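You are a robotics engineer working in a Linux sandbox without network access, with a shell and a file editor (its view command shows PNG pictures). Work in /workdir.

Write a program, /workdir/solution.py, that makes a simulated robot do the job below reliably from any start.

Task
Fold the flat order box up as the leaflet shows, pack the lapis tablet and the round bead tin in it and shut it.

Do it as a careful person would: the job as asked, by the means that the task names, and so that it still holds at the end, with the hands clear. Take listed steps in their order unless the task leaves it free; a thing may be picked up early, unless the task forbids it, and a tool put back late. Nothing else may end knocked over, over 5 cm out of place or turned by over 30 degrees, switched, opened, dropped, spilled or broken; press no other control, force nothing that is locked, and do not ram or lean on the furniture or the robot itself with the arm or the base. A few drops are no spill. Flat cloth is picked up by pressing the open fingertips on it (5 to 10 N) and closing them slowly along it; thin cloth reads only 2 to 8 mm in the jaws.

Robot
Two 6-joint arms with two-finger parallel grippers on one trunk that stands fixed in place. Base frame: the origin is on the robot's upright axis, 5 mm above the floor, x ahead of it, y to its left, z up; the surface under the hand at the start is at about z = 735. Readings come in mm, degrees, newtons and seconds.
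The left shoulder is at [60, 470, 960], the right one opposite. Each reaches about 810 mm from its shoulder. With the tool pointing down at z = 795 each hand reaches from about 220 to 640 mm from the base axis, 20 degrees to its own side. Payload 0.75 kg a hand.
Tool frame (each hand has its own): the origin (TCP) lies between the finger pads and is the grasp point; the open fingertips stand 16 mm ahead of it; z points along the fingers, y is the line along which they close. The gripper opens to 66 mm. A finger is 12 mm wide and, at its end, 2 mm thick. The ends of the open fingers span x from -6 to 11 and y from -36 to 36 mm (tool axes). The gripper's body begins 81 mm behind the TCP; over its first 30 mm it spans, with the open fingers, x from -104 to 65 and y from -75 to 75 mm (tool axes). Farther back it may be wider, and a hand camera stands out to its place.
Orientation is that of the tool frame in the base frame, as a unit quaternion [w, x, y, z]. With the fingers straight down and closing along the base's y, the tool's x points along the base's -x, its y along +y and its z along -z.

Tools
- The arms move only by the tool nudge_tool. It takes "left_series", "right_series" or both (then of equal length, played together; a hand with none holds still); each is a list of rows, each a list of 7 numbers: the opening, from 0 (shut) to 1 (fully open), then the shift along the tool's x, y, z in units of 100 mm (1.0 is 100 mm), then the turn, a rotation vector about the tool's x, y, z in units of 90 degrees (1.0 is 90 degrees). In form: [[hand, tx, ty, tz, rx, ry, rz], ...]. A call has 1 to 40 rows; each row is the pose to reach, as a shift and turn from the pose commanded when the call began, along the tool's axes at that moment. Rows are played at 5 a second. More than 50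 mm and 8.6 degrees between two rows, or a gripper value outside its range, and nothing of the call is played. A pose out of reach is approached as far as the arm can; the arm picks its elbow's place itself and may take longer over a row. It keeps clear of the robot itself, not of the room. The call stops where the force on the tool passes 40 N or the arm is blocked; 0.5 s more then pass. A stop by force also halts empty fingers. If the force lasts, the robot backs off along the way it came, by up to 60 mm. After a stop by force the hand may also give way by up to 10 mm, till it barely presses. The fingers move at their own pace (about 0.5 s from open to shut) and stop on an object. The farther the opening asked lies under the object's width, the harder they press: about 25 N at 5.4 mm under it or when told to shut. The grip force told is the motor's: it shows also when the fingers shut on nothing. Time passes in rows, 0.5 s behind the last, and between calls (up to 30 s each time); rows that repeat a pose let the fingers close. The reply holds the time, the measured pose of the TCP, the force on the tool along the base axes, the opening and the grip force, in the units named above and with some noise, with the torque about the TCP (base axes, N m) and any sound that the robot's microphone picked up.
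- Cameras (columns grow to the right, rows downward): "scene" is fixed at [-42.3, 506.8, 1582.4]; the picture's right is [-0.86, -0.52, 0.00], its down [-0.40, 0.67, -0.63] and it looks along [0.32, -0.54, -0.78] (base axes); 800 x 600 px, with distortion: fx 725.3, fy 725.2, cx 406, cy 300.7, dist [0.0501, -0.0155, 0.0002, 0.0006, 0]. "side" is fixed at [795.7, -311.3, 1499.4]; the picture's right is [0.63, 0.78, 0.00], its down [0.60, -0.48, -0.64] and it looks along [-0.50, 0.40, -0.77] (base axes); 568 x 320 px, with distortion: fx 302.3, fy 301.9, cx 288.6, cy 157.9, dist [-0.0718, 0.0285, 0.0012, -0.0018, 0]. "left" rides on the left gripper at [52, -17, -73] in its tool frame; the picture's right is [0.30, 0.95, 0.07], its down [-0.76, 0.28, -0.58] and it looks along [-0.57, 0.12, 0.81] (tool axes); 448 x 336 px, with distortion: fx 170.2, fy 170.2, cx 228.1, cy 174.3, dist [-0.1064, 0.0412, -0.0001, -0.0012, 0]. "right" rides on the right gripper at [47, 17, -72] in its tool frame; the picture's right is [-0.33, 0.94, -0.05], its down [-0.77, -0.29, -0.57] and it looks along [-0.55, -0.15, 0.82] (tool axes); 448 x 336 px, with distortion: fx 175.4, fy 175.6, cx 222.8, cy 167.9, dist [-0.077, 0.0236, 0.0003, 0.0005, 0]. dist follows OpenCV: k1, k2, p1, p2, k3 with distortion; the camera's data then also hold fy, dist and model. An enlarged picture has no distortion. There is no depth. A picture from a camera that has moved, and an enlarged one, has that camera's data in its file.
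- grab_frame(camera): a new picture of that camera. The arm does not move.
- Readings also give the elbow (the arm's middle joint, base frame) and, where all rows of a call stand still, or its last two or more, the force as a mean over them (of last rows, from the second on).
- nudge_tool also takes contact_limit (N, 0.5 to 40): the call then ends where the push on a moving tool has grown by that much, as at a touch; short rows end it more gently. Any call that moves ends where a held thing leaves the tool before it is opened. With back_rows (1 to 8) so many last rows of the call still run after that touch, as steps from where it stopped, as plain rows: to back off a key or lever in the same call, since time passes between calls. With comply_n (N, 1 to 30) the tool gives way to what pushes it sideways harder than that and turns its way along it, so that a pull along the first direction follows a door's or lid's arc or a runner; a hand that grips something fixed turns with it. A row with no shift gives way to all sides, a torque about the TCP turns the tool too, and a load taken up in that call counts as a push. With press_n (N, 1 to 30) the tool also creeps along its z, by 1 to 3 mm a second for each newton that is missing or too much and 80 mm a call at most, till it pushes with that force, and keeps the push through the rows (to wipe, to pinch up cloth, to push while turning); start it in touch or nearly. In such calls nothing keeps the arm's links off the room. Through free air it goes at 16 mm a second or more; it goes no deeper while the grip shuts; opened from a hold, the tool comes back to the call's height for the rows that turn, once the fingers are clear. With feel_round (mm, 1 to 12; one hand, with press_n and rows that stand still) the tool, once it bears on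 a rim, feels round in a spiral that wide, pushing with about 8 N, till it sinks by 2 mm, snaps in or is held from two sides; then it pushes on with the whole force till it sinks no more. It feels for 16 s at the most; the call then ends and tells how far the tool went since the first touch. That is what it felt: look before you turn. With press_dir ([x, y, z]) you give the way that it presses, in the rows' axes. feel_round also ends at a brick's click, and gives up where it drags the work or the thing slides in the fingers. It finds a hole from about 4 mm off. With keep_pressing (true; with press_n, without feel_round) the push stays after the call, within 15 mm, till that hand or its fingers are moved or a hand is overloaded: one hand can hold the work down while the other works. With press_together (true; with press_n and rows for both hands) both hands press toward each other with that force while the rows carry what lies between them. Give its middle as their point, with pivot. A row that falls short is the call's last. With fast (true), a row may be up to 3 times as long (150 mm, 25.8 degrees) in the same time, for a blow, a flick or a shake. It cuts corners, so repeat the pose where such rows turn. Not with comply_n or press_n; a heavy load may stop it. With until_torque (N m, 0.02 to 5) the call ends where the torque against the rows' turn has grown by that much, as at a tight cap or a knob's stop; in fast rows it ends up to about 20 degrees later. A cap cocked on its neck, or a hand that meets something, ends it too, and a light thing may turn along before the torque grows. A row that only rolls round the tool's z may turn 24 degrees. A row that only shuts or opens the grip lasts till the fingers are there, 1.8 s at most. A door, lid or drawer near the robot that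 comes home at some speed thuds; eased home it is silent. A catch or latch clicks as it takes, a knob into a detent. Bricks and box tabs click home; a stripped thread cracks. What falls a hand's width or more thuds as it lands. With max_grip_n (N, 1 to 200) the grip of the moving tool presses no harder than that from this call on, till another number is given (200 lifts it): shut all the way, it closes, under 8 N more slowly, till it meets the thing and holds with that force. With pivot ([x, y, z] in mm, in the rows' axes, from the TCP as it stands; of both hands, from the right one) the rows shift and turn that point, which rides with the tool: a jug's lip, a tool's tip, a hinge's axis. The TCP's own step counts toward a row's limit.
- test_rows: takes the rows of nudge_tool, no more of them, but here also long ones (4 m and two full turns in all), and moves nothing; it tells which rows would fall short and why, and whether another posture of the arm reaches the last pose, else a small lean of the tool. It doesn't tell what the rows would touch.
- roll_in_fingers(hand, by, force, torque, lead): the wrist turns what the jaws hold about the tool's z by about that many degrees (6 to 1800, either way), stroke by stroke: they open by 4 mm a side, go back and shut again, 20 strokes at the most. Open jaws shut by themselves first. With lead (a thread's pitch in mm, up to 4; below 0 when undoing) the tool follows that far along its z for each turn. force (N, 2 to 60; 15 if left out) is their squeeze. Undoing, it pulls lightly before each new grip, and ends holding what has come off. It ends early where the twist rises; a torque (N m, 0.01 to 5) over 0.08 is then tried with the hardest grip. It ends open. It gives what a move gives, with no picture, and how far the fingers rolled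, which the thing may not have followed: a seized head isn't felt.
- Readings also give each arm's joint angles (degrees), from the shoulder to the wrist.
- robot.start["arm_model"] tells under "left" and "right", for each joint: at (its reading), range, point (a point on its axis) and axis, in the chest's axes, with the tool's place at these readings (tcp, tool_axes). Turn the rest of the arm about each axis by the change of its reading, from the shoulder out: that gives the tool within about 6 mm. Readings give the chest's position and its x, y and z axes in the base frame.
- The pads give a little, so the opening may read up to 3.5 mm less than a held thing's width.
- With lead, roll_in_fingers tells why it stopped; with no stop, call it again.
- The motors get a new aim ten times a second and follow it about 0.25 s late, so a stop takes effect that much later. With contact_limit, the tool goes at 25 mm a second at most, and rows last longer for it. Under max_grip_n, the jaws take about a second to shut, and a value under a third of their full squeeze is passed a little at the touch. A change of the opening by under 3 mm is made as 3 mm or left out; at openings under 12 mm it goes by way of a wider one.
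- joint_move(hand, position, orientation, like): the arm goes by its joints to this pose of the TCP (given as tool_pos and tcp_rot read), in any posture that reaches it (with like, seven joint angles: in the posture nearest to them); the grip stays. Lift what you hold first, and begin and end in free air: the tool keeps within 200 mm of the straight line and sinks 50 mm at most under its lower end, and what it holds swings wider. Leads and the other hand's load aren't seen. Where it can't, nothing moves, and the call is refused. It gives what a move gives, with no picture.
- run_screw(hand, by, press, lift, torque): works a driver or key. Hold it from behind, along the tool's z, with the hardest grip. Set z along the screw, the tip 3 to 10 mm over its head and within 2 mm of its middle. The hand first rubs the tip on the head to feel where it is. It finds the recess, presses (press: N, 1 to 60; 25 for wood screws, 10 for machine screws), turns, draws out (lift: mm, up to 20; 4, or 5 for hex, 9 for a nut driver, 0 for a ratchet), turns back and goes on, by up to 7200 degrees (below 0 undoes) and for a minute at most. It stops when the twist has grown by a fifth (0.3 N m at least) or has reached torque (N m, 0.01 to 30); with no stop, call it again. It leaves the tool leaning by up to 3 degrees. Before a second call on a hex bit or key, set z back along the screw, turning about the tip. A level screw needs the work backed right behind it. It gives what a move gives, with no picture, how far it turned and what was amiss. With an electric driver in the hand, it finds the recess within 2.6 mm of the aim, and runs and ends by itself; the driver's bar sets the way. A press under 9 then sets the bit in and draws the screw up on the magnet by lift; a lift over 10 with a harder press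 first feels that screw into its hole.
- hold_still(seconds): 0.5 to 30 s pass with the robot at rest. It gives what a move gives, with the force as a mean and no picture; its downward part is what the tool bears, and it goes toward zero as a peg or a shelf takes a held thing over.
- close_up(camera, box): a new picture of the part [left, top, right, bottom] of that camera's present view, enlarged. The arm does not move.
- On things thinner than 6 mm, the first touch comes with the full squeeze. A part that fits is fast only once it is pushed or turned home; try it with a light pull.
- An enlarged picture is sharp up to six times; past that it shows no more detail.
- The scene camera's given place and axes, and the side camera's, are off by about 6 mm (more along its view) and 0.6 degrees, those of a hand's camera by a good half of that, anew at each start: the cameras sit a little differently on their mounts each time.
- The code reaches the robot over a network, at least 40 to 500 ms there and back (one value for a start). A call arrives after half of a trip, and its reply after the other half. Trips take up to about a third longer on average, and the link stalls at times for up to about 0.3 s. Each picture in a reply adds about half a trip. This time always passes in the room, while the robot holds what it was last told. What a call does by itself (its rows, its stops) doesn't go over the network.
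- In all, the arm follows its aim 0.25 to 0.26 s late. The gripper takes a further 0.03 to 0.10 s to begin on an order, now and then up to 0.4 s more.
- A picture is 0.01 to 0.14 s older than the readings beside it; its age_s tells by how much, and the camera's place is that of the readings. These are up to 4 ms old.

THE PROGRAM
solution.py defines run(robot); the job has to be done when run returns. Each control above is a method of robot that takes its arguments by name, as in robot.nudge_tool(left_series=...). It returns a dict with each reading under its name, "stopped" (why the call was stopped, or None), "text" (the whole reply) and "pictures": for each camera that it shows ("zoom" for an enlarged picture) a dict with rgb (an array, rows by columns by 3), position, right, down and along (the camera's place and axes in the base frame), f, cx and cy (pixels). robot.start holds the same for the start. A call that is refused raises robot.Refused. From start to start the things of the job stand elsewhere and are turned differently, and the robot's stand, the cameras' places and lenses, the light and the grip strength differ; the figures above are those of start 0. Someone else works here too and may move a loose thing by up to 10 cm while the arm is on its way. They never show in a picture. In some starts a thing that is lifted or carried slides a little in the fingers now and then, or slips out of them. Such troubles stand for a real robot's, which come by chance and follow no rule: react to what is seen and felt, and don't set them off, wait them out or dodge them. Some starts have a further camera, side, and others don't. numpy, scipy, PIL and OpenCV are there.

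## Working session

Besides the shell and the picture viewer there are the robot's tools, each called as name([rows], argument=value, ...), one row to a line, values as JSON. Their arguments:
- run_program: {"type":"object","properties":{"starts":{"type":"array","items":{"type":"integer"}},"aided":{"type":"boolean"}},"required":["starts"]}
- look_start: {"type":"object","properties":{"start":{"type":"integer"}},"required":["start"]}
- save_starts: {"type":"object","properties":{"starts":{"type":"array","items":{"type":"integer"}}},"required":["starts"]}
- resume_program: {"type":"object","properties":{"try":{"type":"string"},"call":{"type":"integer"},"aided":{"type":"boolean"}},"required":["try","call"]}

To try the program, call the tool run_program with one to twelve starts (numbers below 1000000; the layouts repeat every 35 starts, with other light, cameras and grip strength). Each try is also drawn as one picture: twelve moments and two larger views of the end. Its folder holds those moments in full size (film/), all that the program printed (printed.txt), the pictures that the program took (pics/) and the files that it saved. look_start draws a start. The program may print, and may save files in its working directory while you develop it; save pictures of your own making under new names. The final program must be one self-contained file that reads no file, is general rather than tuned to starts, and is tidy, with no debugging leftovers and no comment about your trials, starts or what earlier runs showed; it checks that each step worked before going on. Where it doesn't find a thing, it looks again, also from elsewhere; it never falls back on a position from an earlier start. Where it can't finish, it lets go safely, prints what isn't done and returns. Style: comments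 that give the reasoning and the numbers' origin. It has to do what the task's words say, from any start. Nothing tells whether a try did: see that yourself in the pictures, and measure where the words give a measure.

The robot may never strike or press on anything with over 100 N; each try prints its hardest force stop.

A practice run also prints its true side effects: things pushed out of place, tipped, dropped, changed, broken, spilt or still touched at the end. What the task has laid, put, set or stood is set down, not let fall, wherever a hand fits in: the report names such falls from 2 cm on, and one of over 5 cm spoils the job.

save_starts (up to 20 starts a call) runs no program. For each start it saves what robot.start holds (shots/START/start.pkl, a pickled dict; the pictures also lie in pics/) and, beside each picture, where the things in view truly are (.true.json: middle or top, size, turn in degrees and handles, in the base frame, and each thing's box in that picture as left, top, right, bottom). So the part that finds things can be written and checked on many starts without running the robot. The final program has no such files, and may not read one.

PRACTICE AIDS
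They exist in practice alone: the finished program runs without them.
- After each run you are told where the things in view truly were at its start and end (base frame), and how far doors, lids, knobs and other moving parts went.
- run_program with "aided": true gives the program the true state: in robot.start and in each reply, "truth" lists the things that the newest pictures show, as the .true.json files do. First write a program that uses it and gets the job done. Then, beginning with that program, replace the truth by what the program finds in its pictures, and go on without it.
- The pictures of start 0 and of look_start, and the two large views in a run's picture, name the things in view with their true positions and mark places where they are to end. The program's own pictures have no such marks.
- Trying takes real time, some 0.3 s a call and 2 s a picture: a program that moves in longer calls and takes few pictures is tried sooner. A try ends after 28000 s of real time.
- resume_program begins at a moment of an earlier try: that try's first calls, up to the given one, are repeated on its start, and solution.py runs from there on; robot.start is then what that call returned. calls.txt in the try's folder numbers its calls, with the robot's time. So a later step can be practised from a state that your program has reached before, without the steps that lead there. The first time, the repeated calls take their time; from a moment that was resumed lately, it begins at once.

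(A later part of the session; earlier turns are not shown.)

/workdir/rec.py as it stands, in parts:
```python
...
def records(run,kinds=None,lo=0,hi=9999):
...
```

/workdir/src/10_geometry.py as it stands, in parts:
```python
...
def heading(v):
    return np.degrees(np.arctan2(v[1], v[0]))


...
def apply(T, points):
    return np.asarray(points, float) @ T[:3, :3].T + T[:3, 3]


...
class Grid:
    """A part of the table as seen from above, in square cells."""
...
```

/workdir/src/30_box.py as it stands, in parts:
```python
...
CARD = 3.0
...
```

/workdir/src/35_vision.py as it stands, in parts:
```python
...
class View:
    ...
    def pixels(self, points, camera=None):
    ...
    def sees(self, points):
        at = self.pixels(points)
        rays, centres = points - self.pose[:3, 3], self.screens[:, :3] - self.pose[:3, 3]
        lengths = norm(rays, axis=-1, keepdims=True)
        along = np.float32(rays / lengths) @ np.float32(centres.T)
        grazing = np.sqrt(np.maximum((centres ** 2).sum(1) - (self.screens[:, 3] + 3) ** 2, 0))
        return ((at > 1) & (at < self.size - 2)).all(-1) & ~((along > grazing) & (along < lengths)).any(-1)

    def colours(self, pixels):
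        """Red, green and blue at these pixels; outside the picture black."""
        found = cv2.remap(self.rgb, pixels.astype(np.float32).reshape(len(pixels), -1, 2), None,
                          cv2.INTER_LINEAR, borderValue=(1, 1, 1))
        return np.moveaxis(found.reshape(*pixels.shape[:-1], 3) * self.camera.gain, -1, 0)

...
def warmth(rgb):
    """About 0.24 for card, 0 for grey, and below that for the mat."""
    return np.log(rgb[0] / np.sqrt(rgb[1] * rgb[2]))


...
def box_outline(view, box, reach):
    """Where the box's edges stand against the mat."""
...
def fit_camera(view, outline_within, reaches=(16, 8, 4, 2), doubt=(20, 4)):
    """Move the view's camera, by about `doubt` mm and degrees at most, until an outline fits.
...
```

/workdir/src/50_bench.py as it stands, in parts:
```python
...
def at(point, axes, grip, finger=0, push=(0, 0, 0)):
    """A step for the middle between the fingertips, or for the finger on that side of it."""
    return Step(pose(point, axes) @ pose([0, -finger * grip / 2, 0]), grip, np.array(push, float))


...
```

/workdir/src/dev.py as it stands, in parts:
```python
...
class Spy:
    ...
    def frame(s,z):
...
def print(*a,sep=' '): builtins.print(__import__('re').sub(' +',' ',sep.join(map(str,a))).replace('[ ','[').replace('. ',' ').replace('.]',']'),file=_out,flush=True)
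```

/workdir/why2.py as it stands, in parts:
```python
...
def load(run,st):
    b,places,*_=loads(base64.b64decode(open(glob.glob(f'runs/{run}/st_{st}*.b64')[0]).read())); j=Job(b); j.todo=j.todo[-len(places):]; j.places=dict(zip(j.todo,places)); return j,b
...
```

View /workdir/tmp/m.jpg

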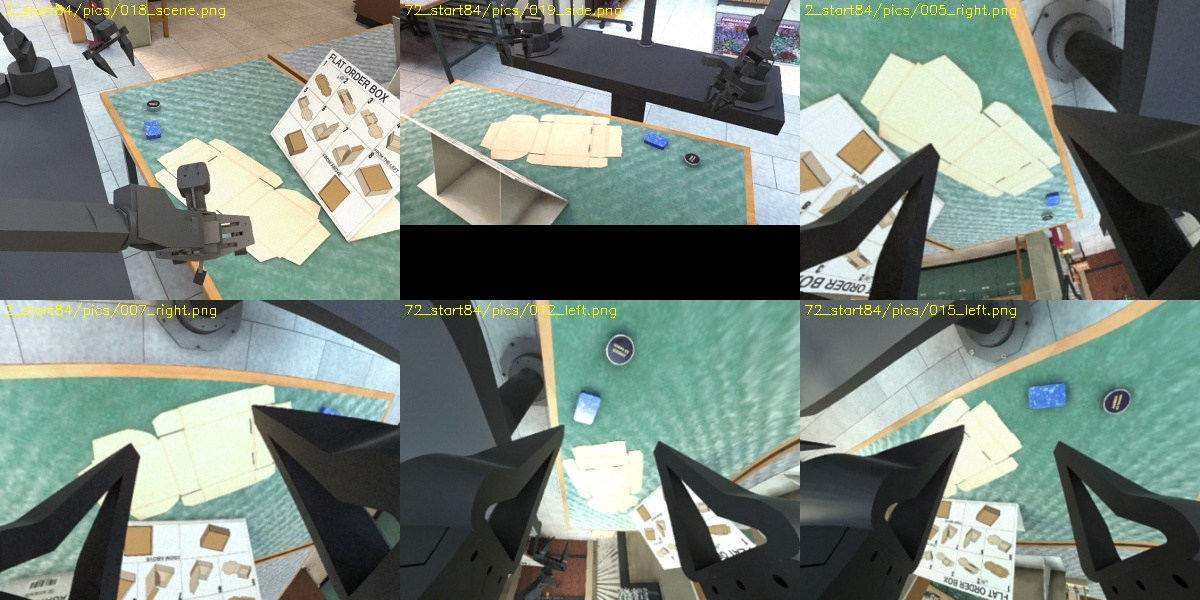

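```bash
cd /workdir && cat src/dev2.py; cat mk.sh; cat rec.py; cat t10.py
```

```text
import sys,traceback,io,zlib,base64,time
LONG={n.replace('right','near').replace('left','far').replace('lid wing','wing').replace('lid flap','flap'):k for n,k in SHORT.items()}
TRUE={'tablet':'lapis tablet','tin':'round bead tin'}
G=globals(); CFG=dict(fix=1,film=(),until=None,state=None,tries=3,extra=None)
class Pk(pickle.Pickler):
    def persistent_id(s,o):
        if isinstance(o,Spy): return 'robot'
        if isinstance(o,Room) and s.light: return 'none'
        if getattr(o,'__name__','')=='g': return 'none'
        if isinstance(o,type) and G.get(o.__name__) is o: return o.__name__
        if isinstance(o,np.ndarray) and o.ndim==3 and o.shape[0]>20 and o.shape[2]==3: return 'none'
def dumps(o): f=io.BytesIO(); p=Pk(f); p.light=isinstance(o[0],str); p.dump(o); return zlib.compress(f.getvalue())
def loads(b,robot=None):
    u=pickle.Unpickler(io.BytesIO(zlib.decompress(b))); u.persistent_load=lambda k:robot if k=='robot' else G.get(k); return u.load()
def I(v): return np.round(v).astype(int)
class Dev:
    def __init__(s,robot):
        s.r=r=Spy(robot); s.rec=[]; s.C=np.eye(4); s.aided='truth' in robot.start or CFG['state']; s.old={}; s.errs=[]
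        dv=Eyes.develop
        def develop(e,name,p): v=dv(e,name,p); v.n=r.n; v.k=sum(len(e['pics']) for e in r.log[1:]); s.views.append(v); return v
        Eyes.develop=develop; s.views=[]
        if CFG['state']:
            b,places,s.C,r.T,r.n,r.cams=loads(base64.b64decode(CFG['state']),r); b.__dict__={k:v for k,v in b.__dict__.items() if v is not None}; b.eyes.room=b.room; j=Job(b); places=places[:-2]+places[-1:] if CFG.get('drop') else places; j.todo=j.todo[-len(places):]; j.places=dict(zip(j.todo,places)); CFG.get('replan') and j.plan()
        else: j=Job(Bench(r)); r.cams=cams_of(r.start)
        s.j=j; s.b=b=j.bench
        def wrap_(o,name,after,before=None):
            f=getattr(o,name)
            def g(*a,**k):
                k0=len(s.views); prior=b.box
                if before: before(*a)
                try: res=f(*a,**k)
                except Trouble as e:
                    if name!='look' or not(s.aided and CFG['fix']): s.rec.append(dumps((name,(),s.views[k0:],prior,None,dict(r.T),r.seen,s.C))) if name=='look' else 0; raise
                    print('LOOK FAILED'); res=None
                if name in('look','measure','spot_near'): s.rec.append(dumps((name,[x for x in a if not isinstance(x,Arm)]+list(k.values()),s.views[k0:],prior,s.truth() if s.aided else None,dict(r.T),r.seen,s.C)))
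                out=after(res,*a)
                if name!='survey': del s.views[k0:]
                return res if out is None else out
            setattr(o,name,g)
        def look(res,*a):
            if not s.aided: return
            t=s.truth(); e=between(t.frame,b.box.frame)[[0,1,5]]; s.errs.append(max(norm(e[:2]),abs(e[2])*2))
            if s.errs[-1]>5:
                print(r.n,'look err',e)
                if CFG['fix'] and s.errs[-1]>7: b.know(b.box.put(t.frame))
            bad={n:v for n,v in t.angles.items() if n!='floor' and LONG[n] in r.seen and abs(v-b.box.angles[n])>22}
            if bad:
                s.note+=' !'+','.join(f'{LONG[n]}{b.box.angles[n]:.0f}/{v:.0f}' for n,v in bad.items())
                if CFG['fix']>1: b.expect(bad)
        def measure(res,folds,*a):
            if not s.aided: s.note+=' m'+','.join(f'{v:.0f}' for v in res); return
            folds=folds[0]; t=[s.truth().angles[n] for n in folds]; s.note+=' m'+','.join(f'{v:.0f}/{w:.0f}' for v,w in zip(res,t))
            if len(t)==1 and abs(res[0]-t[0])>8 and CFG['fix']: b.expect(dict(zip(folds,t))); return t
        def spot(res,name,*a):
            if s.aided and TRUE[name] in r.T: t=r.T[TRUE[name]]; s.note+=f" {name[:3]}{I(res.frame[:2,3]-apply(s.C,t['centre'])[:2])}"+(f"{wrap(2*(heading(res.frame[:,0])-t['yaw']))/2:.0f}" if name=='tablet' else '') if res else f' no {name}'
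        def adopt(res):
            if s.aided: T=r.frame(b.room.table); s.C=b.box.frame@inv(T); s.note+=f" cal{I(between(T,b.box.frame)[[0,1,5]])}z{b.room.table-r.T['B']['foot_top_z'][0]:.0f}"
        def cal(res): C=b.calibration; s.note+=f" {res}"+''.join(str(min(9,int(abs(C.misses(x)).max())))+('f' if x.lie is None else '') for x in C.sightings)
        def chart(res,views): s.rec.append(dumps(('chart',(),views,b.box,None,dict(r.T),r.seen,s.C)))
        def moved(res,frame): s.note+=f' to{I(b.box.frame[:2,3])}{heading(b.box.frame[:,0]):.0f}'
        def stroke(res,strokes,*a):
            if r.n>CFG.get('stop',1e9): raise KeyboardInterrupt
            if j.todo[0].name in CFG['film'] and len(strokes)>=CFG.get('hands',1) and r.n>CFG.get('begin',0): r.seen=set(); r.zoom(apply(b.box.frame,CFG.get('focus',(0,0,30))),CFG.get('size',380),CFG.get('cam','scene')); r.grab_frame(camera='side' if 'side' in r.cams else 'left'); t=s.truth(); print(' ',r.n,s.changes(),I(between(b.box.frame,t.frame)[[0,1,5]]),*[f"|{a.name[0]}{(inv(t.frame)@a.tip@pose([0,CFG.get('finger',0)*a.width/2,0]))[:3,3].round(CFG.get('dec',0))} e{I(b.box.frame[:3,:3].T@(a.tip-a.goal)[:3,3])} w{a.width:.0f} F{I(a.force)}" for a in strokes])
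        def fresh(*a): r.seen=set()
        s.note=''
        wrap_(b,'look',look,fresh); wrap_(b,'measure',measure); wrap_(b,'spot',spot); wrap_(b,'spot_near',lambda *a:None); wrap_(b,'adopt_calibration',adopt,fresh); wrap_(b,'calibrate',cal); wrap_(b,'chart',chart)
        wrap_(b,'slide',moved); wrap_(b,'shift',moved); wrap_(b,'together',stroke); wrap_(b,'draw_near',lambda *a:setattr(s,'note',s.note+' rake'))
        if CFG.get('split'):
            tg=b.together
            def g(st,speed=60,rest=0):
                n=max(map(len,st.values())); k=CFG['split'] if len(st)>=CFG.get('hands',1) and r.n>=CFG.get('begin',0) else 99
                for i in range(0,n,k): tg({a:x[i:i+k] for a,x in st.items()},speed,rest*(i+k>=n))
            b.together=g
        wrap_(b,'survey',lambda res:s.line('survey'))
        def save(w):
            if s.note: s.line('-')
            if w.name==CFG['until']: raise KeyboardInterrupt
            b.arms.call('hold_still',seconds=.5)
            open(f"st_{w.name.replace(' ','_')}_{r.n}.b64",'wb').write(base64.b64encode(dumps((b,[j.places[x] for x in j.todo],s.C,r.T,r.n,r.cams))))
        wrap_(j,'finish',lambda *a:None,save)
        for w in j.todo: wrap_(w,'check',lambda res,*a,w=w:s.line(LONG.get(w.name,w.name)+('' if res else ' FAILED')))
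    def truth(s): return Box(s.C@s.r.frame(s.b.room.table),{'floor':0,**{n:s.r.T[k]['now'] for n,k in LONG.items()}})
    def changes(s):
        if not s.aided: return ''
        a={k:s.r.T[k]['now'] for k in LONG.values()}; o=' '.join(f'{k}{v:.0f}' for k,v in a.items() if abs(v-s.old.get(k,0))>CFG.get('eps',2.5)); s.old.update({k:v for k,v in a.items() if abs(v-s.old.get(k,0))>CFG.get('eps',2.5)}); return o
    def line(s,t): print(s.r.n,t+':',s.changes(),s.note,f'e{max(s.errs):.0f}' if s.errs and max(s.errs)>2.5 else ''); s.note=''; s.errs=[]
def run(robot):
    d=Dev(robot); j=d.j
    try:
        if CFG['extra']: CFG['extra'](d,j,d.b)
        elif CFG['state']:
            while j.todo: j.finish(j.todo[0]); j.todo.pop(0)
        else: j.do()
    except KeyboardInterrupt: pass
    except Trouble as e: d.line('TROUBLE '+str(e))
    except Exception: d.line('EXC'); print(*[l for l in traceback.format_exc().split('\n') if '^^' not in l and 'res=f' not in l and 'in g' not in l][-7:],sep='\n')
    finally: print('end',round(d.r.t),'s cpu',round(time.process_time())); d.r.save(); pickle.dump((d.rec,sum(len(e['pics']) for e in d.r.log[1:])),open('rec.pkl','wb'))
# mk.sh [cfg-python] [state-file]
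cat src/[1-9]*.py src/dev.py src/dev2.py > solution.py
echo "CFG.update($1)" >> solution.py
if [ -n "$2" ]; then echo "CFG['state']='$(cat $2)'" >> solution.py; ls $2; fi
if [ -n "$3" ]; then cat $3 >> solution.py; fi
# offline access to the look records of a run
import glob,pickle,sys,os
os.chdir('/workdir')
exec(''.join(open(f).read() for f in sorted(glob.glob('src/[1-9]*.py')))+open('src/dev.py').read().split('import builtins')[0]+open('src/dev2.py').read())
def records(run,kinds=None,lo=0,hi=9999):
    d=sorted(glob.glob('runs/'+run+'*'))[-1] if not os.path.isdir('runs/'+run) else 'runs/'+run
    R,total=pickle.load(open(d+'/rec.pkl','rb')); pics=sorted(glob.glob(d+'/pics/*.png'),key=lambda p:int(os.path.basename(p).split('_')[0]))[-total:]
    f=glob.glob(d+'/*.b64'); room=loads(base64.b64decode(open(f[0]).read()))[0].room if f else Room()
    for b in R:
        kind,args,views,prior,truth,T,seen,C=loads(b)
        if (kinds and kind not in kinds) or not views or not lo<=views[-1].n<=hi: continue
        for v in views: v.room=room; v.file=pics[v.k-1]; v.raw=cv2.imread(v.file); v.rgb=cv2.GaussianBlur(v.raw[...,::-1].astype(np.float32),(0,0),.7)+8; assert (v.size==v.raw.shape[1::-1]).all()
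        yield kind,args,views,prior,truth,T,C
def draw(v,boxes,w=480):
    k=w/v.size[0]; im=cv2.resize(v.raw,None,fx=k,fy=k,interpolation=cv2.INTER_AREA if k<1 else cv2.INTER_CUBIC)
    for b,c in zip(boxes,((0,0,255),(0,255,0),(255,0,0))):
        for f in b.faces()[1::2]: cv2.polylines(im,[np.int32((v.pixels(np.vstack([np.linspace(p,q,6) for p,q in zip(f,np.roll(f,-1,0))]))+.5)*k*16-8)],True,c,1,cv2.LINE_AA,4)
    cv2.putText(im,str(v.n),(3,15),0,.5,(0,255,255),1); return im
def sheet(ims,cols):
    h=max(i.shape[0] for i in ims); w=max(i.shape[1] for i in ims); h=min(h,w); ims=[np.pad(i[:h],((0,h-i[:h].shape[0]),(0,w-i.shape[1]),(0,0))) for i in ims]; ims+=[ims[0]*0]*(-len(ims)%cols)
    cv2.imwrite('tmp/m.jpg',np.vstack([np.hstack(ims[i:i+cols]) for i in range(0,len(ims),cols)]))
if __name__=='__main__':
    a=sys.argv; sheet([draw(v,[t or p] if len(a)>6 else [],int(a[5])) for k,_,V,p,t,*_ in records(a[1],None,int(a[2]),int(a[3])) for v in V],int(a[4]))
from rec import *
ims=[]
for run,n in eval(sys.argv[1]):
  for k,a,V,p,t,T,C in records(run,['look'],n,n):
    V=V[:4]; ims+=[draw(v,[t] if t else [],260) for v in V]
    for v in V:
        rgb=np.moveaxis(v.rgb*v.camera.gain,-1,0); v.raw=np.uint8(np.dstack([0*rgb[0],is_mat(rgb)*160,is_card(rgb)*200])); ims.append(draw(v,[],260))
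sheet(ims,4)
```

```bash
cd /workdir && cat src/40_room.py; ls shots | tr '\n' ' '
```

```text
# ---------------------------------------------------------------- keeping clear

DECK_FRONT, DECK_TOP = 173, 842     # the robot's own deck, between its shoulders
LEAFLET_HEIGHT, LEAFLET_LEAN = 280, .4      # its board is 265 high and leans back by 0.5 of that
AMPLE = 20                          # mm of room to spare, beyond which more is no better


def hands_margin(one, other):
    """The hands' places are known well against each other and the card, and the balls stand out
    over them by 2 mm or more, so there each mm counts four times."""
    return 4 * ((cdist(one[:, :3], other[:, :3]) - one[:, None, 3] - other[:, 3]).min() + 2)


class Room:
    """The table, and what the arms have to keep clear of."""

    def __init__(self):
        self.table = 738.0      # about; the cameras find it to a mm
        self.to_edge = self.to_leaflet = np.full(TABLE.xy.shape[:2], 999.)

    def chart(self, views, blank):
        """The mat's outline is the table's. What hides much of it from all views is the leaflet."""
        def parts(mask):
            return cv2.connectedComponents(cv2.morphologyEx(np.uint8(mask), cv2.MORPH_OPEN, np.ones((3, 3))))[1]

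        seen, _, votes = np.sum([view.shows(TABLE.at(self.table)) for view in views], 0)
        mat = votes > seen / 6
        free = parts(mat | (TABLE.distance(TABLE.paint(blank.faces())) < 8))
        free = free == lookup(free, TABLE.index(blank.frame[:3, 3]))
        table = TABLE.hull(TABLE.xy[free & mat])
        x, y = np.moveaxis(TABLE.xy, -1, 0)
        hidden = ~free & ((TABLE.distance(table) < -20) | (x > 400) & (y < 100))
        wide = parts(TABLE.distance(hidden) < -28)      # wider than an item
        leaflet = np.isin(wide, wide[(wide > 0) & (x > 560) & (abs(y - blank.frame[1, 3]) < 250)])
        self.to_edge, self.to_leaflet = -TABLE.distance(table), TABLE.distance(hidden & (TABLE.distance(leaflet) < 42))

    def footing(self, points):
        """How far these points are from the table's edge; its wooden border is over 20 mm wide."""
        return lookup(self.to_edge, TABLE.index(points)) + 20

    def from_leaflet(self, points):
        height = points[..., 2] - self.table
        beside = lookup(self.to_leaflet, TABLE.index(points - LEAFLET_LEAN * height[..., None] * X))
        return np.maximum(beside, height - LEAFLET_HEIGHT) - 3

    def margin(self, arm, step, card):
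        """Room to spare for an arm at this step, in mm, and its body there. A degree to a joint's
        limit, or to the straight wrist that cannot be steered, counts as 2 mm."""
        q = arm.solve(step.pose)
        body = arm.body(q, step.grip)
        x, _, z, radius = body.T
        deck = np.hypot(np.maximum(x - DECK_FRONT, 0), np.maximum(z - DECK_TOP, 0))
        deck += np.minimum(np.maximum(x - DECK_FRONT, z - DECK_TOP), 0)
        q = q - arm.offset
        # The fingers may touch the table and the card.
        return min(AMPLE, 2 * (arm.slack(q) - 5), 2 * (q[4] - 10), (deck - radius).min(),
                   (self.from_leaflet(body[:, :3]) - radius).min(), 2 * (z - radius - self.table)[8:].min(),
                   4 * ((cdist(body[8:, :3], card) - radius[8:, None]).min(initial=AMPLE) + 3)), body


def slanted(arm, lean, tilt=0.0, turn=0.0):
    """A hand that leans back toward its own side, tilts its top along x, and closes along x."""
    return rz(turn) @ ry(tilt) @ aim([0, -arm.side * sin(lean), -cos(lean)], arm.side * X)


class Mover(Arms):
    """Takes the hands from one piece of work to the next."""

    def __init__(self, robot, room):
        super().__init__(robot)
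        self.room = room
        self.card = np.zeros((0, 3))    # points all over the box

    def margin(self, arm, steps):
        """Room to spare along a path, with the other hand where it is."""
        other = self.other(arm)
        beside = other.body(other.solve(other.tip), other.width)
        return min(min(spare, hands_margin(body, beside) / 2)
                   for spare, body in (self.room.margin(arm, step, self.card) for step in steps))

    def over(self, arm, T, height):
        lowest = (arm.body(arm.solve(T), OPEN) @ [0, 0, 1, -1]).min()
        return raised(T, max(0, self.room.table + height - lowest))

    def lift(self, arm, height):
        """Let go of any push and rise until all of the hand is that high over the table."""
        T = self.over(arm, arm.goal, height)
        if T[2, 3] > arm.goal[2, 3] + 3 or arm.push.any():
            self.move({arm: [arm.goal, T]}, 160)

    def cross(self, arm, step, height):
        """Rise, and cross by the joints, clear of the other arm, to the place above `step`."""
        self.lift(arm, height)
        first, last = arm.solve(arm.goal), arm.solve(self.over(arm, step.pose, height))

        def by_way_of(*stops):
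            return [Step(arm.forward(q), step.grip) for a, b in zip(stops, stops[1:])
                    for q in np.linspace(a, b, int(abs(b - a).max() / 7) + 2)[1:]]

        def aside(q, back, out, up):
            return arm.solve(pose([-back, arm.side * out, up]) @ arm.forward(q))

        def spare(steps):
            dip = max(self.over(arm, s.pose, height)[2, 3] - s.pose[2, 3] for s in steps)
            return min(self.margin(arm, steps), AMPLE + 10 - 2 * dip)

        route = by_way_of(first, last)
        if spare(route) < AMPLE:
            route = max([route] + [by_way_of(first, aside(first, *by), aside(last, *by), last) for by in (
                (0, 40, 20), (0, 90, 40), (0, 150, 60), (0, 0, 80), (50, 0, 40), (50, 80, 60))], key=spare)
        if spare(route) < -6:
            raise Trouble(f"the {arm.name} hand has no way through")
        if not self.move({arm: route}, 200):
            raise Trouble(f"the {arm.name} hand met something on its way")


0 1 10 11 12 13 14 15 16 17 18 19 2 3 4 5 6 7 8 9 
```

```bash
cd /workdir && cat src/20_arm.py
```

```text
# ---------------------------------------------------------------- the arms

TIP = pose([4, 0, 16])      # every pose in this program is that of the fingertips, not the TCP
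OPEN = 66.0
ROW_UNITS = np.repeat([100., 90.], 3)
# Link lengths, from the joint points in arm_model: the upper arm is cranked 60 by 300.
UPPER, CRANK = np.hypot(60, 300), np.degrees(np.arctan2(60, 300))
FOREARM, HAND = 300.0, 200.0
TOOL_AT_ZERO = np.array([[0, 0, 1.], [0, 1, 0], [-1, 0, 0]])
# A joint rests off its command by SAG degrees per N m of weight, give or take the PLAY that
# friction holds it in (measured as reading minus command; the rest is learnt while moving).
SAG = np.array([.26, .175, .11, .55, .43, 1.6])
PLAY = np.array([.21, .6, .48, .2, .27, .25])
PLAY_PER_NM = np.array([0, .07, 0, 0, 0, 0])

# A point of a path: the fingertips' pose, the opening (None keeps it) and a force to bear on with.
Step = namedtuple("Step", "pose grip push", defaults=(None, np.zeros(3)))


class Arm:
    """One arm's kinematics, with the errors between command, reading and true pose."""

    def __init__(self, name, start):
        model = start["arm_model"][name]
        self.name = name
        self.side = 1 if name == "left" else -1
        self.shoulder = np.add(model["point"][1], [0, 0, start["chest position"][2]])
        self.limits = np.delete(model["range"], 2, 0)
        self.offset = np.zeros(6)       # true joint angle minus reading
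        self.flex = np.zeros(6)         # more of that, per N m of weight
        self.way = np.zeros(6)          # which way each joint last turned, -1 to 1
        self.learnt = np.zeros((2, 6))  # what SAG and PLAY miss, turning down and turning up
        self.update(start)
        self.sent = self.q
        self.goal = self.tip
        self.grip = self.width
        self.push = np.zeros(3)
        self.free = True
        self.in_step = False            # whether `sent` is known, or only guessed from the reading

    def update(self, reply):
        w, *xyz = reply[self.name + "_tcp_rot"]
        axes = Rotation.from_quat([*xyz, w]).as_matrix()
        self.read = pose(reply[self.name + "_tool_pos"], axes) @ TIP
        # The pose is steadier than the angles told; these only pick the wrist's posture.
        told = np.delete(reply[self.name + "_joint angles"], 2)
        told[[0, 3, 5]] *= -self.side
        self.q = self.solve(self.read, told)
        self.width = reply[self.name + "_grip_width"]
        self.force = np.array(reply[self.name + "_wrist_force"])

    def chain(self, q):
        """Fingertip pose, elbow, wrist and the six joint axes."""
        waist = rz(q[0])
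        elbow = self.shoulder + waist @ ry(q[1] + CRANK) @ Z * UPPER
        fore = waist @ ry(q[1] + q[2] - 90) @ rx(q[3])
        wrist = elbow + fore[:, 0] * FOREARM
        hand = fore @ ry(q[4]) @ rx(q[5])
        axes = np.array([Z, waist[:, 1], waist[:, 1], fore[:, 0], fore[:, 1], hand[:, 0]])
        return pose(wrist + hand[:, 0] * HAND, hand @ TOOL_AT_ZERO) @ TIP, elbow, wrist, axes

    def forward(self, q):
        return self.chain(q)[0]

    def tcp(self, q):
        return self.forward(q) @ inv(TIP)

    def solve(self, T, like=None):
        """Joint angles for a pose; out of reach, those of the stretched arm."""
        w = apply(T, -TIP[:3, 3] - HAND * Z) - self.shoulder
        d = np.clip(norm(w), 50, UPPER + FOREARM - .01)
        q0 = heading(w)
        q1 = heading([w[2], norm(w[:2])]) - CRANK - np.degrees(
            np.arccos((UPPER ** 2 + d * d - FOREARM ** 2) / (2 * UPPER * d)))
        q2 = CRANK + np.degrees(np.arccos((d * d - UPPER ** 2 - FOREARM ** 2) / (2 * UPPER * FOREARM)))
        W = (rz(q0) @ ry(q1 + q2 - 90)).T @ T[:3, :3] @ TOOL_AT_ZERO.T
        q = np.array([q0, q1, q2, heading([-W[2, 0], W[1, 0]]),
                      np.degrees(np.arccos(np.clip(W[0, 0], -1, 1))), heading([W[0, 2], W[0, 1]])])
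        flipped = wrap(q * [1, 1, 1, 1, -1, 1] + [0, 0, 0, 180, 0, 180])
        if like is not None and abs(flipped - like).sum() < abs(q - like).sum():
            return flipped
        return q

    def slack(self, q):
        """Degrees left to the nearest joint limit, or to an elbow too straight to steer."""
        return min((q - self.limits[:, 0]).min(), (self.limits[:, 1] - q).min(), q[2] - CRANK - 10)

    def body(self, q, opening):
        """Balls (x, y, z, radius) that cover the fingers, the rest of the hand and the forearm."""
        T, elbow, wrist, _ = self.chain(q)
        hand = hand_balls(round(opening))
        forearm = np.linspace([*wrist, 36], [*elbow, 42], 7)
        return np.vstack([np.column_stack([apply(T, hand[:, :3]), hand[:, 3]]), forearm])

    def weight(self, q):
        """Torque of the links' weight on each joint, N m (rough masses: only its shape matters)."""
        T, elbow, wrist, axes = self.chain(q)
        places = np.array([self.shoulder, self.shoulder, elbow, wrist, wrist, wrist])
        torque = np.zeros(6)
        for kg, centre, borne_by in ((.8, .3 * self.shoulder + .7 * elbow, 2), (.75, (elbow + wrist) / 2, 3),
                                     (.9, apply(T, [-16, 0, -136]), 6)):
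            lever = (centre - places) / 1000
            torque[:borne_by] += (9.81 * kg * (lever[:, 0] * axes[:, 1] - lever[:, 1] * axes[:, 0]))[:borne_by]
        return torque

    def torque(self, q, force):
        """Joint torques, N m, that make the fingertips bear on with this force."""
        T, elbow, wrist, axes = self.chain(q)
        places = np.array([self.shoulder, self.shoulder, elbow, wrist, wrist, wrist])
        return (np.cross(T[:3, 3] - places, force) * axes).sum(1) / 1000

    def true_pose(self, q):
        return self.forward(q + self.offset + self.flex * self.weight(q))

    @property
    def tip(self):
        return self.true_pose(self.q)

    def reading_for(self, T, like=None):
        q = self.solve(T, like)
        return q - self.offset - self.flex * self.weight(q)

    def lag(self, q, way):
        """Reading minus command for joints that came to rest turning that way."""
        load = self.weight(q)
        learnt = (self.learnt[0] * (1 - way) + self.learnt[1] * (1 + way)) / 2
        return SAG * load - way * (PLAY + PLAY_PER_NM * abs(load)) + learnt

    def learn(self, rate):
        miss = np.clip(self.q - self.sent - self.lag(self.q, self.way), -.6, .6)
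        self.learnt[0] += rate * miss * (self.way < -.9)
        self.learnt[1] += rate * miss * (self.way > .9)
        self.learnt = np.clip(self.learnt, -1.5, 1.5)


class Arms:
    """Moves both arms through true fingertip poses, ahead of their sag and friction."""

    def __init__(self, robot):
        self.robot = robot
        self.left, self.right = self.both = Arm("left", robot.start), Arm("right", robot.start)
        self.clicks = 0

    def other(self, arm):
        return self.left if arm is self.right else self.right

    def call(self, tool, **arguments):
        reply = getattr(self.robot, tool)(**arguments)
        for arm in self.both:
            arm.update(reply)
        self.clicks += reply["text"].count("click")
        return reply

    def swing(self, arm, T):
        """Go by the joints, through free air. This also tells us the command anew."""
        q = arm.reading_for(T)
        way = np.sign(q - arm.q)
        sent = q - arm.lag(q, way)
        tcp = arm.tcp(sent)
        like = np.insert(sent, 2, 0)
        like[[0, 4, 6]] *= -arm.side
        self.call("joint_move", hand=arm.name, position=tcp[:3, 3].tolist(), like=like.tolist(),
                  orientation=np.roll(Rotation.from_matrix(tcp[:3, :3]).as_quat(), 1).tolist())
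        arm.way, arm.sent, arm.goal, arm.in_step = way, sent, T, True

    def move(self, paths, speed=120, free=True, rest=0, **options):
        """Follow {arm: [Step or pose, ...]} at `speed` mm/s; lists of equal length go in step.
        `free` says that the hands end in the air, so the joints' lag can be learnt from them."""
        legs = {arm: [p if isinstance(p, Step) else Step(p) for p in (path if isinstance(path, list) else [path])]
                for arm, path in paths.items()}
        rows = {arm: [] for arm in legs}
        state = {arm: (Step(arm.goal, arm.grip, arm.push), arm.way,
                       arm.q if arm.free else arm.reading_for(arm.goal, arm.q)) for arm in legs}
        for k in range(max(map(len, legs.values()))):
            ends = {arm: leg[min(k, len(leg) - 1)] for arm, leg in legs.items()}
            spans = {arm: between(state[arm][0].pose, ends[arm].pose) for arm in legs}
            # Five rows a second. A degree of turn counts as 4 mm, what it moves the wrist by,
            # and a newton as 1 mm, what the arm gives under it.
            length = max(max(norm(s[:3]), 4 * norm(s[3:]), norm(ends[arm].push - state[arm][0].push))
                         for arm, s in spans.items())
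            count = int(length * 5 / speed + .9) or 1
            for arm, end in ends.items():
                begin, way, q = state[arm]
                end = end._replace(grip=begin.grip) if end.grip is None else end
                for t in np.arange(1, count + 1) / count:
                    before, q = q, arm.reading_for(begin.pose @ small(spans[arm] * t), q)
                    if arm.slack(q) < 2:
                        raise Trouble(f"the {arm.name} arm cannot reach {q.round()}")
                    way = np.clip(way + (q - before) / .04, -1, 1)
                    push = begin.push + (end.push - begin.push) * t
                    extra = SAG * arm.torque(q, push) if push.any() else 0
                    if end.push.any():
                        way = way * np.minimum(1, abs(q - before) / .02)   # at rest, friction needs no help
                    rows[arm].append((q - arm.lag(q, way) + extra, begin.grip + (end.grip - begin.grip) * t))
                state[arm] = end, way, q
        for arm in legs:
            rows[arm] += rows[arm][-1:] * rest
            (arm.goal, arm.grip, arm.push), arm.way, _ = state[arm]
            arm.free = free
        done = self.play(rows, options)
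        if done and free:
            for arm in legs:
                arm.learn(.5)
        return done

    def play(self, rows, options):
        """Send joint-space rows as nudges, halving any that pass 50 mm or 8.6 degrees."""
        todo = [{arm: (arm.tcp(q), grip) for arm, (q, grip) in zip(rows, row)} for row in zip(*rows.values())]
        while todo:
            first = last = {arm: (arm.tcp(arm.sent), arm.grip) for arm in self.both}
            series = []
            while todo and len(series) < 40:
                steps = {arm: between(last[arm][0], T) for arm, (T, _) in todo[0].items()}
                if any(norm(s[:3]) > 49 or norm(s[3:]) > 8.3 for s in steps.values()):
                    todo.insert(0, {arm: (last[arm][0] @ small(s / 2), todo[0][arm][1]) for arm, s in steps.items()})
                    continue
                last = todo.pop(0)
                series.append({arm: [min(grip / OPEN, 1), *(between(first[arm][0], T) / ROW_UNITS).tolist()]
                               for arm, (T, grip) in last.items()})
                if any(norm(row[4:]) > 1.3 for row in series[-1].values()):
                    break       # a rotation vector wraps round at half a turn
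            reply = self.call("nudge_tool", **options,
                              **{arm.name + "_series": [row[arm] for row in series] for arm in last})
            for arm, (T, _) in last.items():
                arm.sent = arm.solve(T @ TIP, arm.q)
            if reply["stopped"] or "short by" in reply["text"]:
                for arm in self.both:
                    arm.sent, arm.in_step = arm.q - arm.lag(arm.q, 0 * arm.way), False
                let_go = re.search(r"row (\d+).*left the tool", reply["text"])
                if not let_go:
                    for arm in self.both:
                        arm.goal, arm.push = arm.tip, np.zeros(3)
                    return False
                # Card that gives way in the jaws stops a call like a lost load, and slackens both
                # hands. Go on: whoever carries something checks the grip afterwards.
                left = [{arm: (first[arm][0] @ small(row[1:] * ROW_UNITS), row[0] * OPEN) for arm, row in both.items()}
                        for both in series[int(let_go[1]) - 1:]]
                todo = [{**first, **row} for row in left + todo]
        return True

    def settle(self, arm, within=1.0):
        """Repeat the goal until the fingertips read that near to it."""
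        for _ in range(4):
            if norm(between(arm.tip, arm.goal)[:3]) < within:
                break
            self.move({arm: arm.goal})
```

```bash
cd /workdir && export OMP_NUM_THREADS=1 OPENBLAS_NUM_THREADS=1 && cat > t12.py <<'E'
from rec import *
for run in sys.argv[1:]:
  k,a,V,p,t,T,C=list(records(run,['chart']))[0]
  print(run,p.frame[:3,3].round(),heading(p.frame[:,0]).round())
  for v in V:
    g=v.camera.gain.copy(); v.camera.gain=np.ones(3)
    pts=apply(p.frame, Grid((-60, -260), (60, 160), 10).at(CARD)); s=v.sees(pts); rgb=v.colours(v.pixels(pts))[:,s]
    ring=apply(p.frame, Grid((-170, -260), (-150, 160), 10).at(0)); m=v.colours(v.pixels(ring))[:,v.sees(ring)]
    c,_=fit_camera(v, lambda reach: box_outline(v, p, reach), (24, 16, 8, 4, 2))
    print(' ',v.camera.name,g.round(2).tolist(),np.median(rgb,1)-8 if rgb.size else 0,np.median(m,1)-8 if m.size else 0,round(float(np.median(warmth(rgb))),3),round(float(np.median(warmth(m))),3),c)
E
python3 t12.py 072_start84 072_start35 072_start52 2>&1 | grep -v Warn
```

```text
  return _methods._mean(a, axis=axis, dtype=dtype,
  ret = ret.dtype.type(ret / rcount)
072_start84 [473. -57. 748.] 21.0
  right [1.0, 1.0, 1.0] [233.1 245.1 216.9] [103.  158.1 140.8] 0.01 -0.348 84
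  right [1.0, 1.0, 1.0] [241.4 253.7 228. ] [110.5 166.2 142.6] 0.003 -0.327 67
  right [1.0, 1.0, 1.0] [249.5 254.2 240.3] [130.9 184.8 171.4] 0.01 -0.299 26
  left [1.0, 1.0, 1.0] [254.6 254.7 243.8] [203.8 230.4 219.8] 0.021 -0.147 42
  left [1.0, 1.0, 1.0] [248.8 250.8 227.4] [176.9 194.1 171.8] 0.04 -0.092 99
  left [1.0, 1.0, 1.0] [254.7 254.7 254.1] 0 0.001 nan 0
  scene [1.08, 1.0, 1.0] [247.8 247.3 214.2] [115.3 160.  139.2] 0.071 -0.107 219
  side [1.1, 1.0, 1.01] [254.  245.7 211.6] [161.6 180.5 177.2] 0.103 -0.13 255
072_start35 [319.  22. 735.] -21.0
  right [1.06, 1.0, 1.06] [155.1 140.5 108.3] [42.5 42.6 47.2] 0.214 -0.1 212
  right [1.0, 1.0, 1.0] [147.1 132.7 102.6] [56.2 77.3 71.1] 0.217 -0.229 182
  right [1.0, 1.0, 1.0] [138.3 127.4  99.1] [48.9 45.  41.3] 0.207 0.106 126
  left [1.08, 1.0, 1.11] [178.8 163.5 119.4] [ 71.1 101.9  90.8] 0.234 -0.202 189
  left [1.0, 1.0, 1.0] [184.1 168.2 122.7] [64.6 73.5 72.2] 0.238 -0.033 197
  left [1.0, 1.0, 1.0] [161.3 150.6 113.4] [69.4 70.5 65.8] 0.2 -0.072 122
  scene [1.02, 1.0, 0.98] [174.6 152.4 129.5] [60.8 59.  69.1] 0.209 -0.039 188
  side [1.02, 1.0, 0.96] [181.5 153.  121.6] [81.9 93.5 91.1] 0.269 -0.138 171
072_start52 [ 382. -230.  744.] 29.0
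  right [1.08, 1.0, 0.98] [183.6 168.6 141.8] [ 68.8 103.2  86. ] 0.166 -0.289 196
  right [1.0, 1.0, 1.0] [178.4 163.5 137.3] [ 70.  103.1  88.4] 0.164 -0.282 238
  right [1.0, 1.0, 1.0] [173.5 161.  136.2] [ 78.  106.   82.8] 0.153 -0.088 159
  left [1.08, 1.0, 1.02] [177.7 163.5 131.7] [136.8 158.3 147.2] 0.181 -0.102 174
  left [1.0, 1.0, 1.0] [164.2 152.7 123.9] [114.5 126.4 119.1] 0.167 -0.118 95
  left [1.0, 1.0, 1.0] 0 0 nan nan 0
  scene [1.08, 1.0, 0.96] [160.5 149.5 130.1] [60.6 92.1 83.3] 0.137 -0.247 187
  side [1.01, 1.0, 0.99] [193.3 165.6 141.4] [71.1 97.3 86.5] 0.223 -0.234 177
```

save_starts(starts=[70,71,72,73,74,75,76,77,78,79,80,81,82,83,84,85,86,87,88,89])

```text
shots/70: start.pkl, pics/000_scene.true.json, pics/000_right.true.json, pics/000_left.true.json, pics/000_side.true.json
shots/71: start.pkl, pics/000_scene.true.json, pics/000_right.true.json, pics/000_left.true.json, pics/000_side.true.json
shots/72: start.pkl, pics/000_scene.true.json, pics/000_right.true.json, pics/000_left.true.json, pics/000_side.true.json
shots/73: start.pkl, pics/000_scene.true.json, pics/000_right.true.json, pics/000_left.true.json, pics/000_side.true.json
shots/74: start.pkl, pics/000_scene.true.json, pics/000_right.true.json, pics/000_left.true.json, pics/000_side.true.json
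shots/75: start.pkl, pics/000_scene.true.json, pics/000_right.true.json, pics/000_left.true.json, pics/000_side.true.json
shots/76: start.pkl, pics/000_scene.true.json, pics/000_right.true.json, pics/000_left.true.json, pics/000_side.true.json
shots/77: start.pkl, pics/000_scene.true.json, pics/000_right.true.json, pics/000_left.true.json, pics/000_side.true.json
shots/78: start.pkl, pics/000_scene.true.json, pics/000_right.true.json, pics/000_left.true.json, pics/000_side.true.json
shots/79: start.pkl, pics/000_scene.true.json, pics/000_right.true.json, pics/000_left.true.json, pics/000_side.true.json
shots/80: start.pkl, pics/000_scene.true.json, pics/000_right.true.json, pics/000_left.true.json, pics/000_side.true.json
shots/81: start.pkl, pics/000_scene.true.json, pics/000_right.true.json, pics/000_left.true.json, pics/000_side.true.json
shots/82: start.pkl, pics/000_scene.true.json, pics/000_right.true.json, pics/000_left.true.json, pics/000_side.true.json
shots/83: start.pkl, pics/000_scene.true.json, pics/000_right.true.json, pics/000_left.true.json, pics/000_side.true.json
shots/84: start.pkl, pics/000_scene.true.json, pics/000_right.true.json, pics/000_left.true.json, pics/000_side.true.json
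shots/85: start.pkl, pics/000_scene.true.json, pics/000_right.true.json, pics/000_left.true.json, pics/000_side.true.json
shots/86: start.pkl, pics/000_scene.true.json, pics/000_right.true.json, pics/000_left.true.json, pics/000_side.true.json
shots/87: start.pkl, pics/000_scene.true.json, pics/000_right.true.json, pics/000_left.true.json, pics/000_side.true.json
shots/88: start.pkl, pics/000_scene.true.json, pics/000_right.true.json, pics/000_left.true.json, pics/000_side.true.json
shots/89: start.pkl, pics/000_scene.true.json, pics/000_right.true.json, pics/000_left.true.json, pics/000_side.true.json
```

save_starts(starts=[105,106,107,108,109,110,111,112,113,114,115,116,117,118,119,120,121,122,123,124])

```text
shots/105: start.pkl, pics/000_scene.true.json, pics/000_right.true.json, pics/000_left.true.json, pics/000_side.true.json
shots/106: start.pkl, pics/000_scene.true.json, pics/000_right.true.json, pics/000_left.true.json, pics/000_side.true.json
shots/107: start.pkl, pics/000_scene.true.json, pics/000_right.true.json, pics/000_left.true.json, pics/000_side.true.json
shots/108: start.pkl, pics/000_scene.true.json, pics/000_right.true.json, pics/000_left.true.json, pics/000_side.true.json
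shots/109: start.pkl, pics/000_scene.true.json, pics/000_right.true.json, pics/000_left.true.json, pics/000_side.true.json
shots/110: start.pkl, pics/000_scene.true.json, pics/000_right.true.json, pics/000_left.true.json, pics/000_side.true.json
shots/111: start.pkl, pics/000_scene.true.json, pics/000_right.true.json, pics/000_left.true.json, pics/000_side.true.json
shots/112: start.pkl, pics/000_scene.true.json, pics/000_right.true.json, pics/000_left.true.json, pics/000_side.true.json
shots/113: start.pkl, pics/000_scene.true.json, pics/000_right.true.json, pics/000_left.true.json, pics/000_side.true.json
shots/114: start.pkl, pics/000_scene.true.json, pics/000_right.true.json, pics/000_left.true.json, pics/000_side.true.json
shots/115: start.pkl, pics/000_scene.true.json, pics/000_right.true.json, pics/000_left.true.json, pics/000_side.true.json
shots/116: start.pkl, pics/000_scene.true.json, pics/000_right.true.json, pics/000_left.true.json, pics/000_side.true.json
shots/117: start.pkl, pics/000_scene.true.json, pics/000_right.true.json, pics/000_left.true.json, pics/000_side.true.json
shots/118: start.pkl, pics/000_scene.true.json, pics/000_right.true.json, pics/000_left.true.json, pics/000_side.true.json
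shots/119: start.pkl, pics/000_scene.true.json, pics/000_right.true.json, pics/000_left.true.json, pics/000_side.true.json
shots/120: start.pkl, pics/000_scene.true.json, pics/000_right.true.json, pics/000_left.true.json, pics/000_side.true.json
shots/121: start.pkl, pics/000_scene.true.json, pics/000_right.true.json, pics/000_left.true.json, pics/000_side.true.json
shots/122: start.pkl, pics/000_scene.true.json, pics/000_right.true.json, pics/000_left.true.json, pics/000_side.true.json
shots/123: start.pkl, pics/000_scene.true.json, pics/000_right.true.json, pics/000_left.true.json, pics/000_side.true.json
shots/124: start.pkl, pics/000_scene.true.json, pics/000_right.true.json, pics/000_left.true.json, pics/000_side.true.json
```

save_starts(starts=[140,141,142,143,144,145,146,147,148,149,150,151,152,153,154,155,156,157,158,159])

```text
shots/140: start.pkl, pics/000_scene.true.json, pics/000_right.true.json, pics/000_left.true.json, pics/000_side.true.json
shots/141: start.pkl, pics/000_scene.true.json, pics/000_right.true.json, pics/000_left.true.json, pics/000_side.true.json
shots/142: start.pkl, pics/000_scene.true.json, pics/000_right.true.json, pics/000_left.true.json, pics/000_side.true.json
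shots/143: start.pkl, pics/000_scene.true.json, pics/000_right.true.json, pics/000_left.true.json, pics/000_side.true.json
shots/144: start.pkl, pics/000_scene.true.json, pics/000_right.true.json, pics/000_left.true.json, pics/000_side.true.json
shots/145: start.pkl, pics/000_scene.true.json, pics/000_right.true.json, pics/000_left.true.json, pics/000_side.true.json
shots/146: start.pkl, pics/000_scene.true.json, pics/000_right.true.json, pics/000_left.true.json, pics/000_side.true.json
shots/147: start.pkl, pics/000_scene.true.json, pics/000_right.true.json, pics/000_left.true.json, pics/000_side.true.json
shots/148: start.pkl, pics/000_scene.true.json, pics/000_right.true.json, pics/000_left.true.json, pics/000_side.true.json
shots/149: start.pkl, pics/000_scene.true.json, pics/000_right.true.json, pics/000_left.true.json, pics/000_side.true.json
shots/150: start.pkl, pics/000_scene.true.json, pics/000_right.true.json, pics/000_left.true.json, pics/000_side.true.json
shots/151: start.pkl, pics/000_scene.true.json, pics/000_right.true.json, pics/000_left.true.json, pics/000_side.true.json
shots/152: start.pkl, pics/000_scene.true.json, pics/000_right.true.json, pics/000_left.true.json, pics/000_side.true.json
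shots/153: start.pkl, pics/000_scene.true.json, pics/000_right.true.json, pics/000_left.true.json, pics/000_side.true.json
shots/154: start.pkl, pics/000_scene.true.json, pics/000_right.true.json, pics/000_left.true.json, pics/000_side.true.json
shots/155: start.pkl, pics/000_scene.true.json, pics/000_right.true.json, pics/000_left.true.json, pics/000_side.true.json
shots/156: start.pkl, pics/000_scene.true.json, pics/000_right.true.json, pics/000_left.true.json, pics/000_side.true.json
shots/157: start.pkl, pics/000_scene.true.json, pics/000_right.true.json, pics/000_left.true.json, pics/000_side.true.json
shots/158: start.pkl, pics/000_scene.true.json, pics/000_right.true.json, pics/000_left.true.json, pics/000_side.true.json
shots/159: start.pkl, pics/000_scene.true.json, pics/000_right.true.json, pics/000_left.true.json, pics/000_side.true.json
```

```bash
cd /workdir && python3 -c "
import json;d=json.load(open('shots/84/pics/000_scene.true.json'));print(type(d), str(d)[:900])"; cat src/10_geometry.py | sed -n 60,144p; cat src/30_box.py | sed -n 60,128p
```

```text
<class 'dict'> {'time_s': 0.0, 'things': [{'name': 'flat order box', 'centre': [473.0, -55.0, 750.0], 'size': [163.0, 153.0, 3.0], 'yaw': -159.0, 'tilt': 0, 'foot_top_z': [748.0, 751.0], 'box': [355, 304, 519, 421]}, {'name': 'lapis tablet', 'centre': [364.0, 221.0, 756.0], 'size': [74.0, 47.0, 16.0], 'yaw': 82.0, 'tilt': 0, 'foot_top_z': [748.0, 764.0], 'box': [288, 242, 323, 279]}, {'name': 'flat order box inside', 'top': [473.0, -56.0, 751.0], 'size': [136.0, 116.0], 'yaw': -159.0}, {'name': 'round bead tin', 'centre': [405.0, 351.0, 758.0], 'size': [49.0, 49.0, 18.0], 'yaw': 166.0, 'tilt': 0, 'foot_top_z': [748.0, 767.0], 'box': [292, 200, 322, 225]}, {'name': 'flat order box right side', 'centre':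 [374.0, -93.0, 750.0], 'moves': 'turns', 'axis': [-0.36, 0.93, 0.0], 'pivot': [396.0, -84.0, 750.0], 'now': -0.0, 'shut_open': [90.0, 0.0], 'box': [329, 358, 433, 441]}, {'name': 'flat order box right fr

def pose(place=(0, 0, 0), axes=np.eye(3)):
    T = np.eye(4)
    T[:3, :3], T[:3, 3] = axes, place
    return T


def apply(T, points):
    return np.asarray(points, float) @ T[:3, :3].T + T[:3, 3]


def small(v):
    """The pose of a shift (mm) and a rotation vector (degrees)."""
    return pose(v[:3], cv2.Rodrigues(np.radians(np.asarray(v[3:6], float)))[0])


def between(A, B):
    """The shift and turn that lead from pose A to pose B, in A's axes."""
    D = inv(A) @ B
    return np.r_[D[:3, 3], Rotation.from_matrix(D[:3, :3]).as_rotvec(degrees=True)]


def aim(along, closing):
    """Tool axes with the fingers pointing `along`, closing as nearly along `closing` as can be."""
    z = unit(along)
    y = unit(closing - z * np.dot(z, closing))
    return np.column_stack([np.cross(y, z), y, z])


def raised(T, by):
    return pose(Z * by) @ T


def robust_fit(misses, doubt, values, rounds=4, trust=1.0):
    """Least squares in which a miss beyond 1 counts less and less, and each value is expected
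    within its `doubt` of zero. Gives the values and their covariance."""
    for _ in range(rounds):
        now = misses(values)
        slopes = np.array([misses(values + step) - now for step in np.diag(doubt) / 1000]) * 1000
        weighted = trust * slopes / (1 + now ** 2)
        covariance = inv(weighted @ slopes.T + np.eye(len(doubt)))
        values = values - doubt * (covariance @ (weighted @ now + values / doubt))
    return values, covariance * np.outer(doubt, doubt)


def paint(size, polygons):
    mask = np.zeros(size[::-1], np.uint8)
    for polygon in polygons:
        cv2.fillPoly(mask, [np.round(polygon * 16).astype(np.int32)], 1, shift=4)
    return mask


def lookup(mask, pixels):
    at = np.clip(np.round(pixels).astype(int), 0, np.array(mask.shape[1::-1]) - 1)
    return mask[at[..., 1], at[..., 0]]


class Grid:
    """A part of the table as seen from above, in square cells."""

    def __init__(self, low, high, cell):
        self.low, self.cell = np.asarray(low, float)[:2], cell
        self.xy = np.stack(np.meshgrid(*[np.arange(low[i], high[i] + cell / 2, cell) for i in (0, 1)]), -1)

    def at(self, height):
        return np.dstack([self.xy, np.full(self.xy.shape[:2], height)])

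    def index(self, points):
        return (np.asarray(points)[..., :2] - self.low) / self.cell

    def paint(self, polygons):
        return paint(self.xy.shape[1::-1], map(self.index, polygons)) > 0

    def hull(self, points):
        return self.paint([cv2.convexHull(np.float32(points[:, :2]))[:, 0]])

    def distance(self, mask):
        """How far each cell lies outside the mask, in mm; inside it, below zero."""
        outside, inside = (cv2.distanceTransform(np.uint8(m), cv2.DIST_L2, 5).clip(0, 999) for m in (~mask, mask))
        return (outside - inside + mask - .5) * self.cell


TABLE = Grid((0, -800), (900, 700), 5)      # all that the arms can reach



RIMS = {name: rim(panel.outline) for name, panel in PANELS.items()}


def slab(name):
    """The corners of a panel's two faces."""
    outline = PANELS[name].outline
    return [np.column_stack([outline, np.full(len(outline), z)]) for z in (0, CARD)]


def creased(name, angle):
    """How a fold of `angle` degrees moves a panel against its parent."""
    panel = PANELS[name]
    hinge = panel.hinge + CARD / 2 * Z
    turn = rx(angle * panel.out[1]) if panel.out[1] else ry(-angle * panel.out[0])
    return pose(hinge - turn @ hinge, turn)


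class Box:
    """Where the box stands and how far each crease is folded. The floor's angle is how far the
    tray is tipped up about its back crease."""

    def __init__(self, frame, angles=None):
        self.frame = frame
        self.angles = dict(angles or dict.fromkeys(PANELS, 0.0))

    def folded(self, changes):
        return Box(self.frame, {**self.angles, **changes})

    def put(self, frame):
        return Box(frame, self.angles)

    def places(self):
        """For each panel, the pose that takes its flat coordinates into the base frame."""
        places = {None: self.frame}
        for name, panel in PANELS.items():
            places[name] = places[panel.parent] @ creased(name, self.angles[name])
        del places[None]
        return places

    def faces(self):
        return [apply(T, face) for name, T in self.places().items() for face in slab(name)]

    def edges(self):
        return np.vstack([apply(T, RIMS[name][0][::3]) for name, T in self.places().items()])

    def middles(self):
        """Points on the panels, half way in from their edges."""
        return np.vstack([apply(T, (RIMS[name][0][::3] + RIMS[name][0].mean(0)) / 2) for name, T in self.places().items()])

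    def card(self):
        return np.vstack([self.edges(), self.middles()[::2]])

    def swept(self, frame):
        """Its edges all along the way to another place."""
        way = between(self.frame, frame)
        return np.vstack([self.put(self.frame @ small(way * part)).edges() for part in np.linspace(0, 1, 6)])

    def moving(self, shapes):
        """The corners that differ among these shapes, in all their places."""
        corners = np.array([np.vstack(self.folded(shape).faces()) for shape in shapes])
        return corners[:, np.ptp(corners, axis=0).max(1) > 1].reshape(-1, 3)


def any_of(choices):
    """The shapes, each a {crease: angle}, that can be chosen from {crease: angles}."""
    return [dict(zip(choices, angles)) for angles in product(*choices.values())]
```

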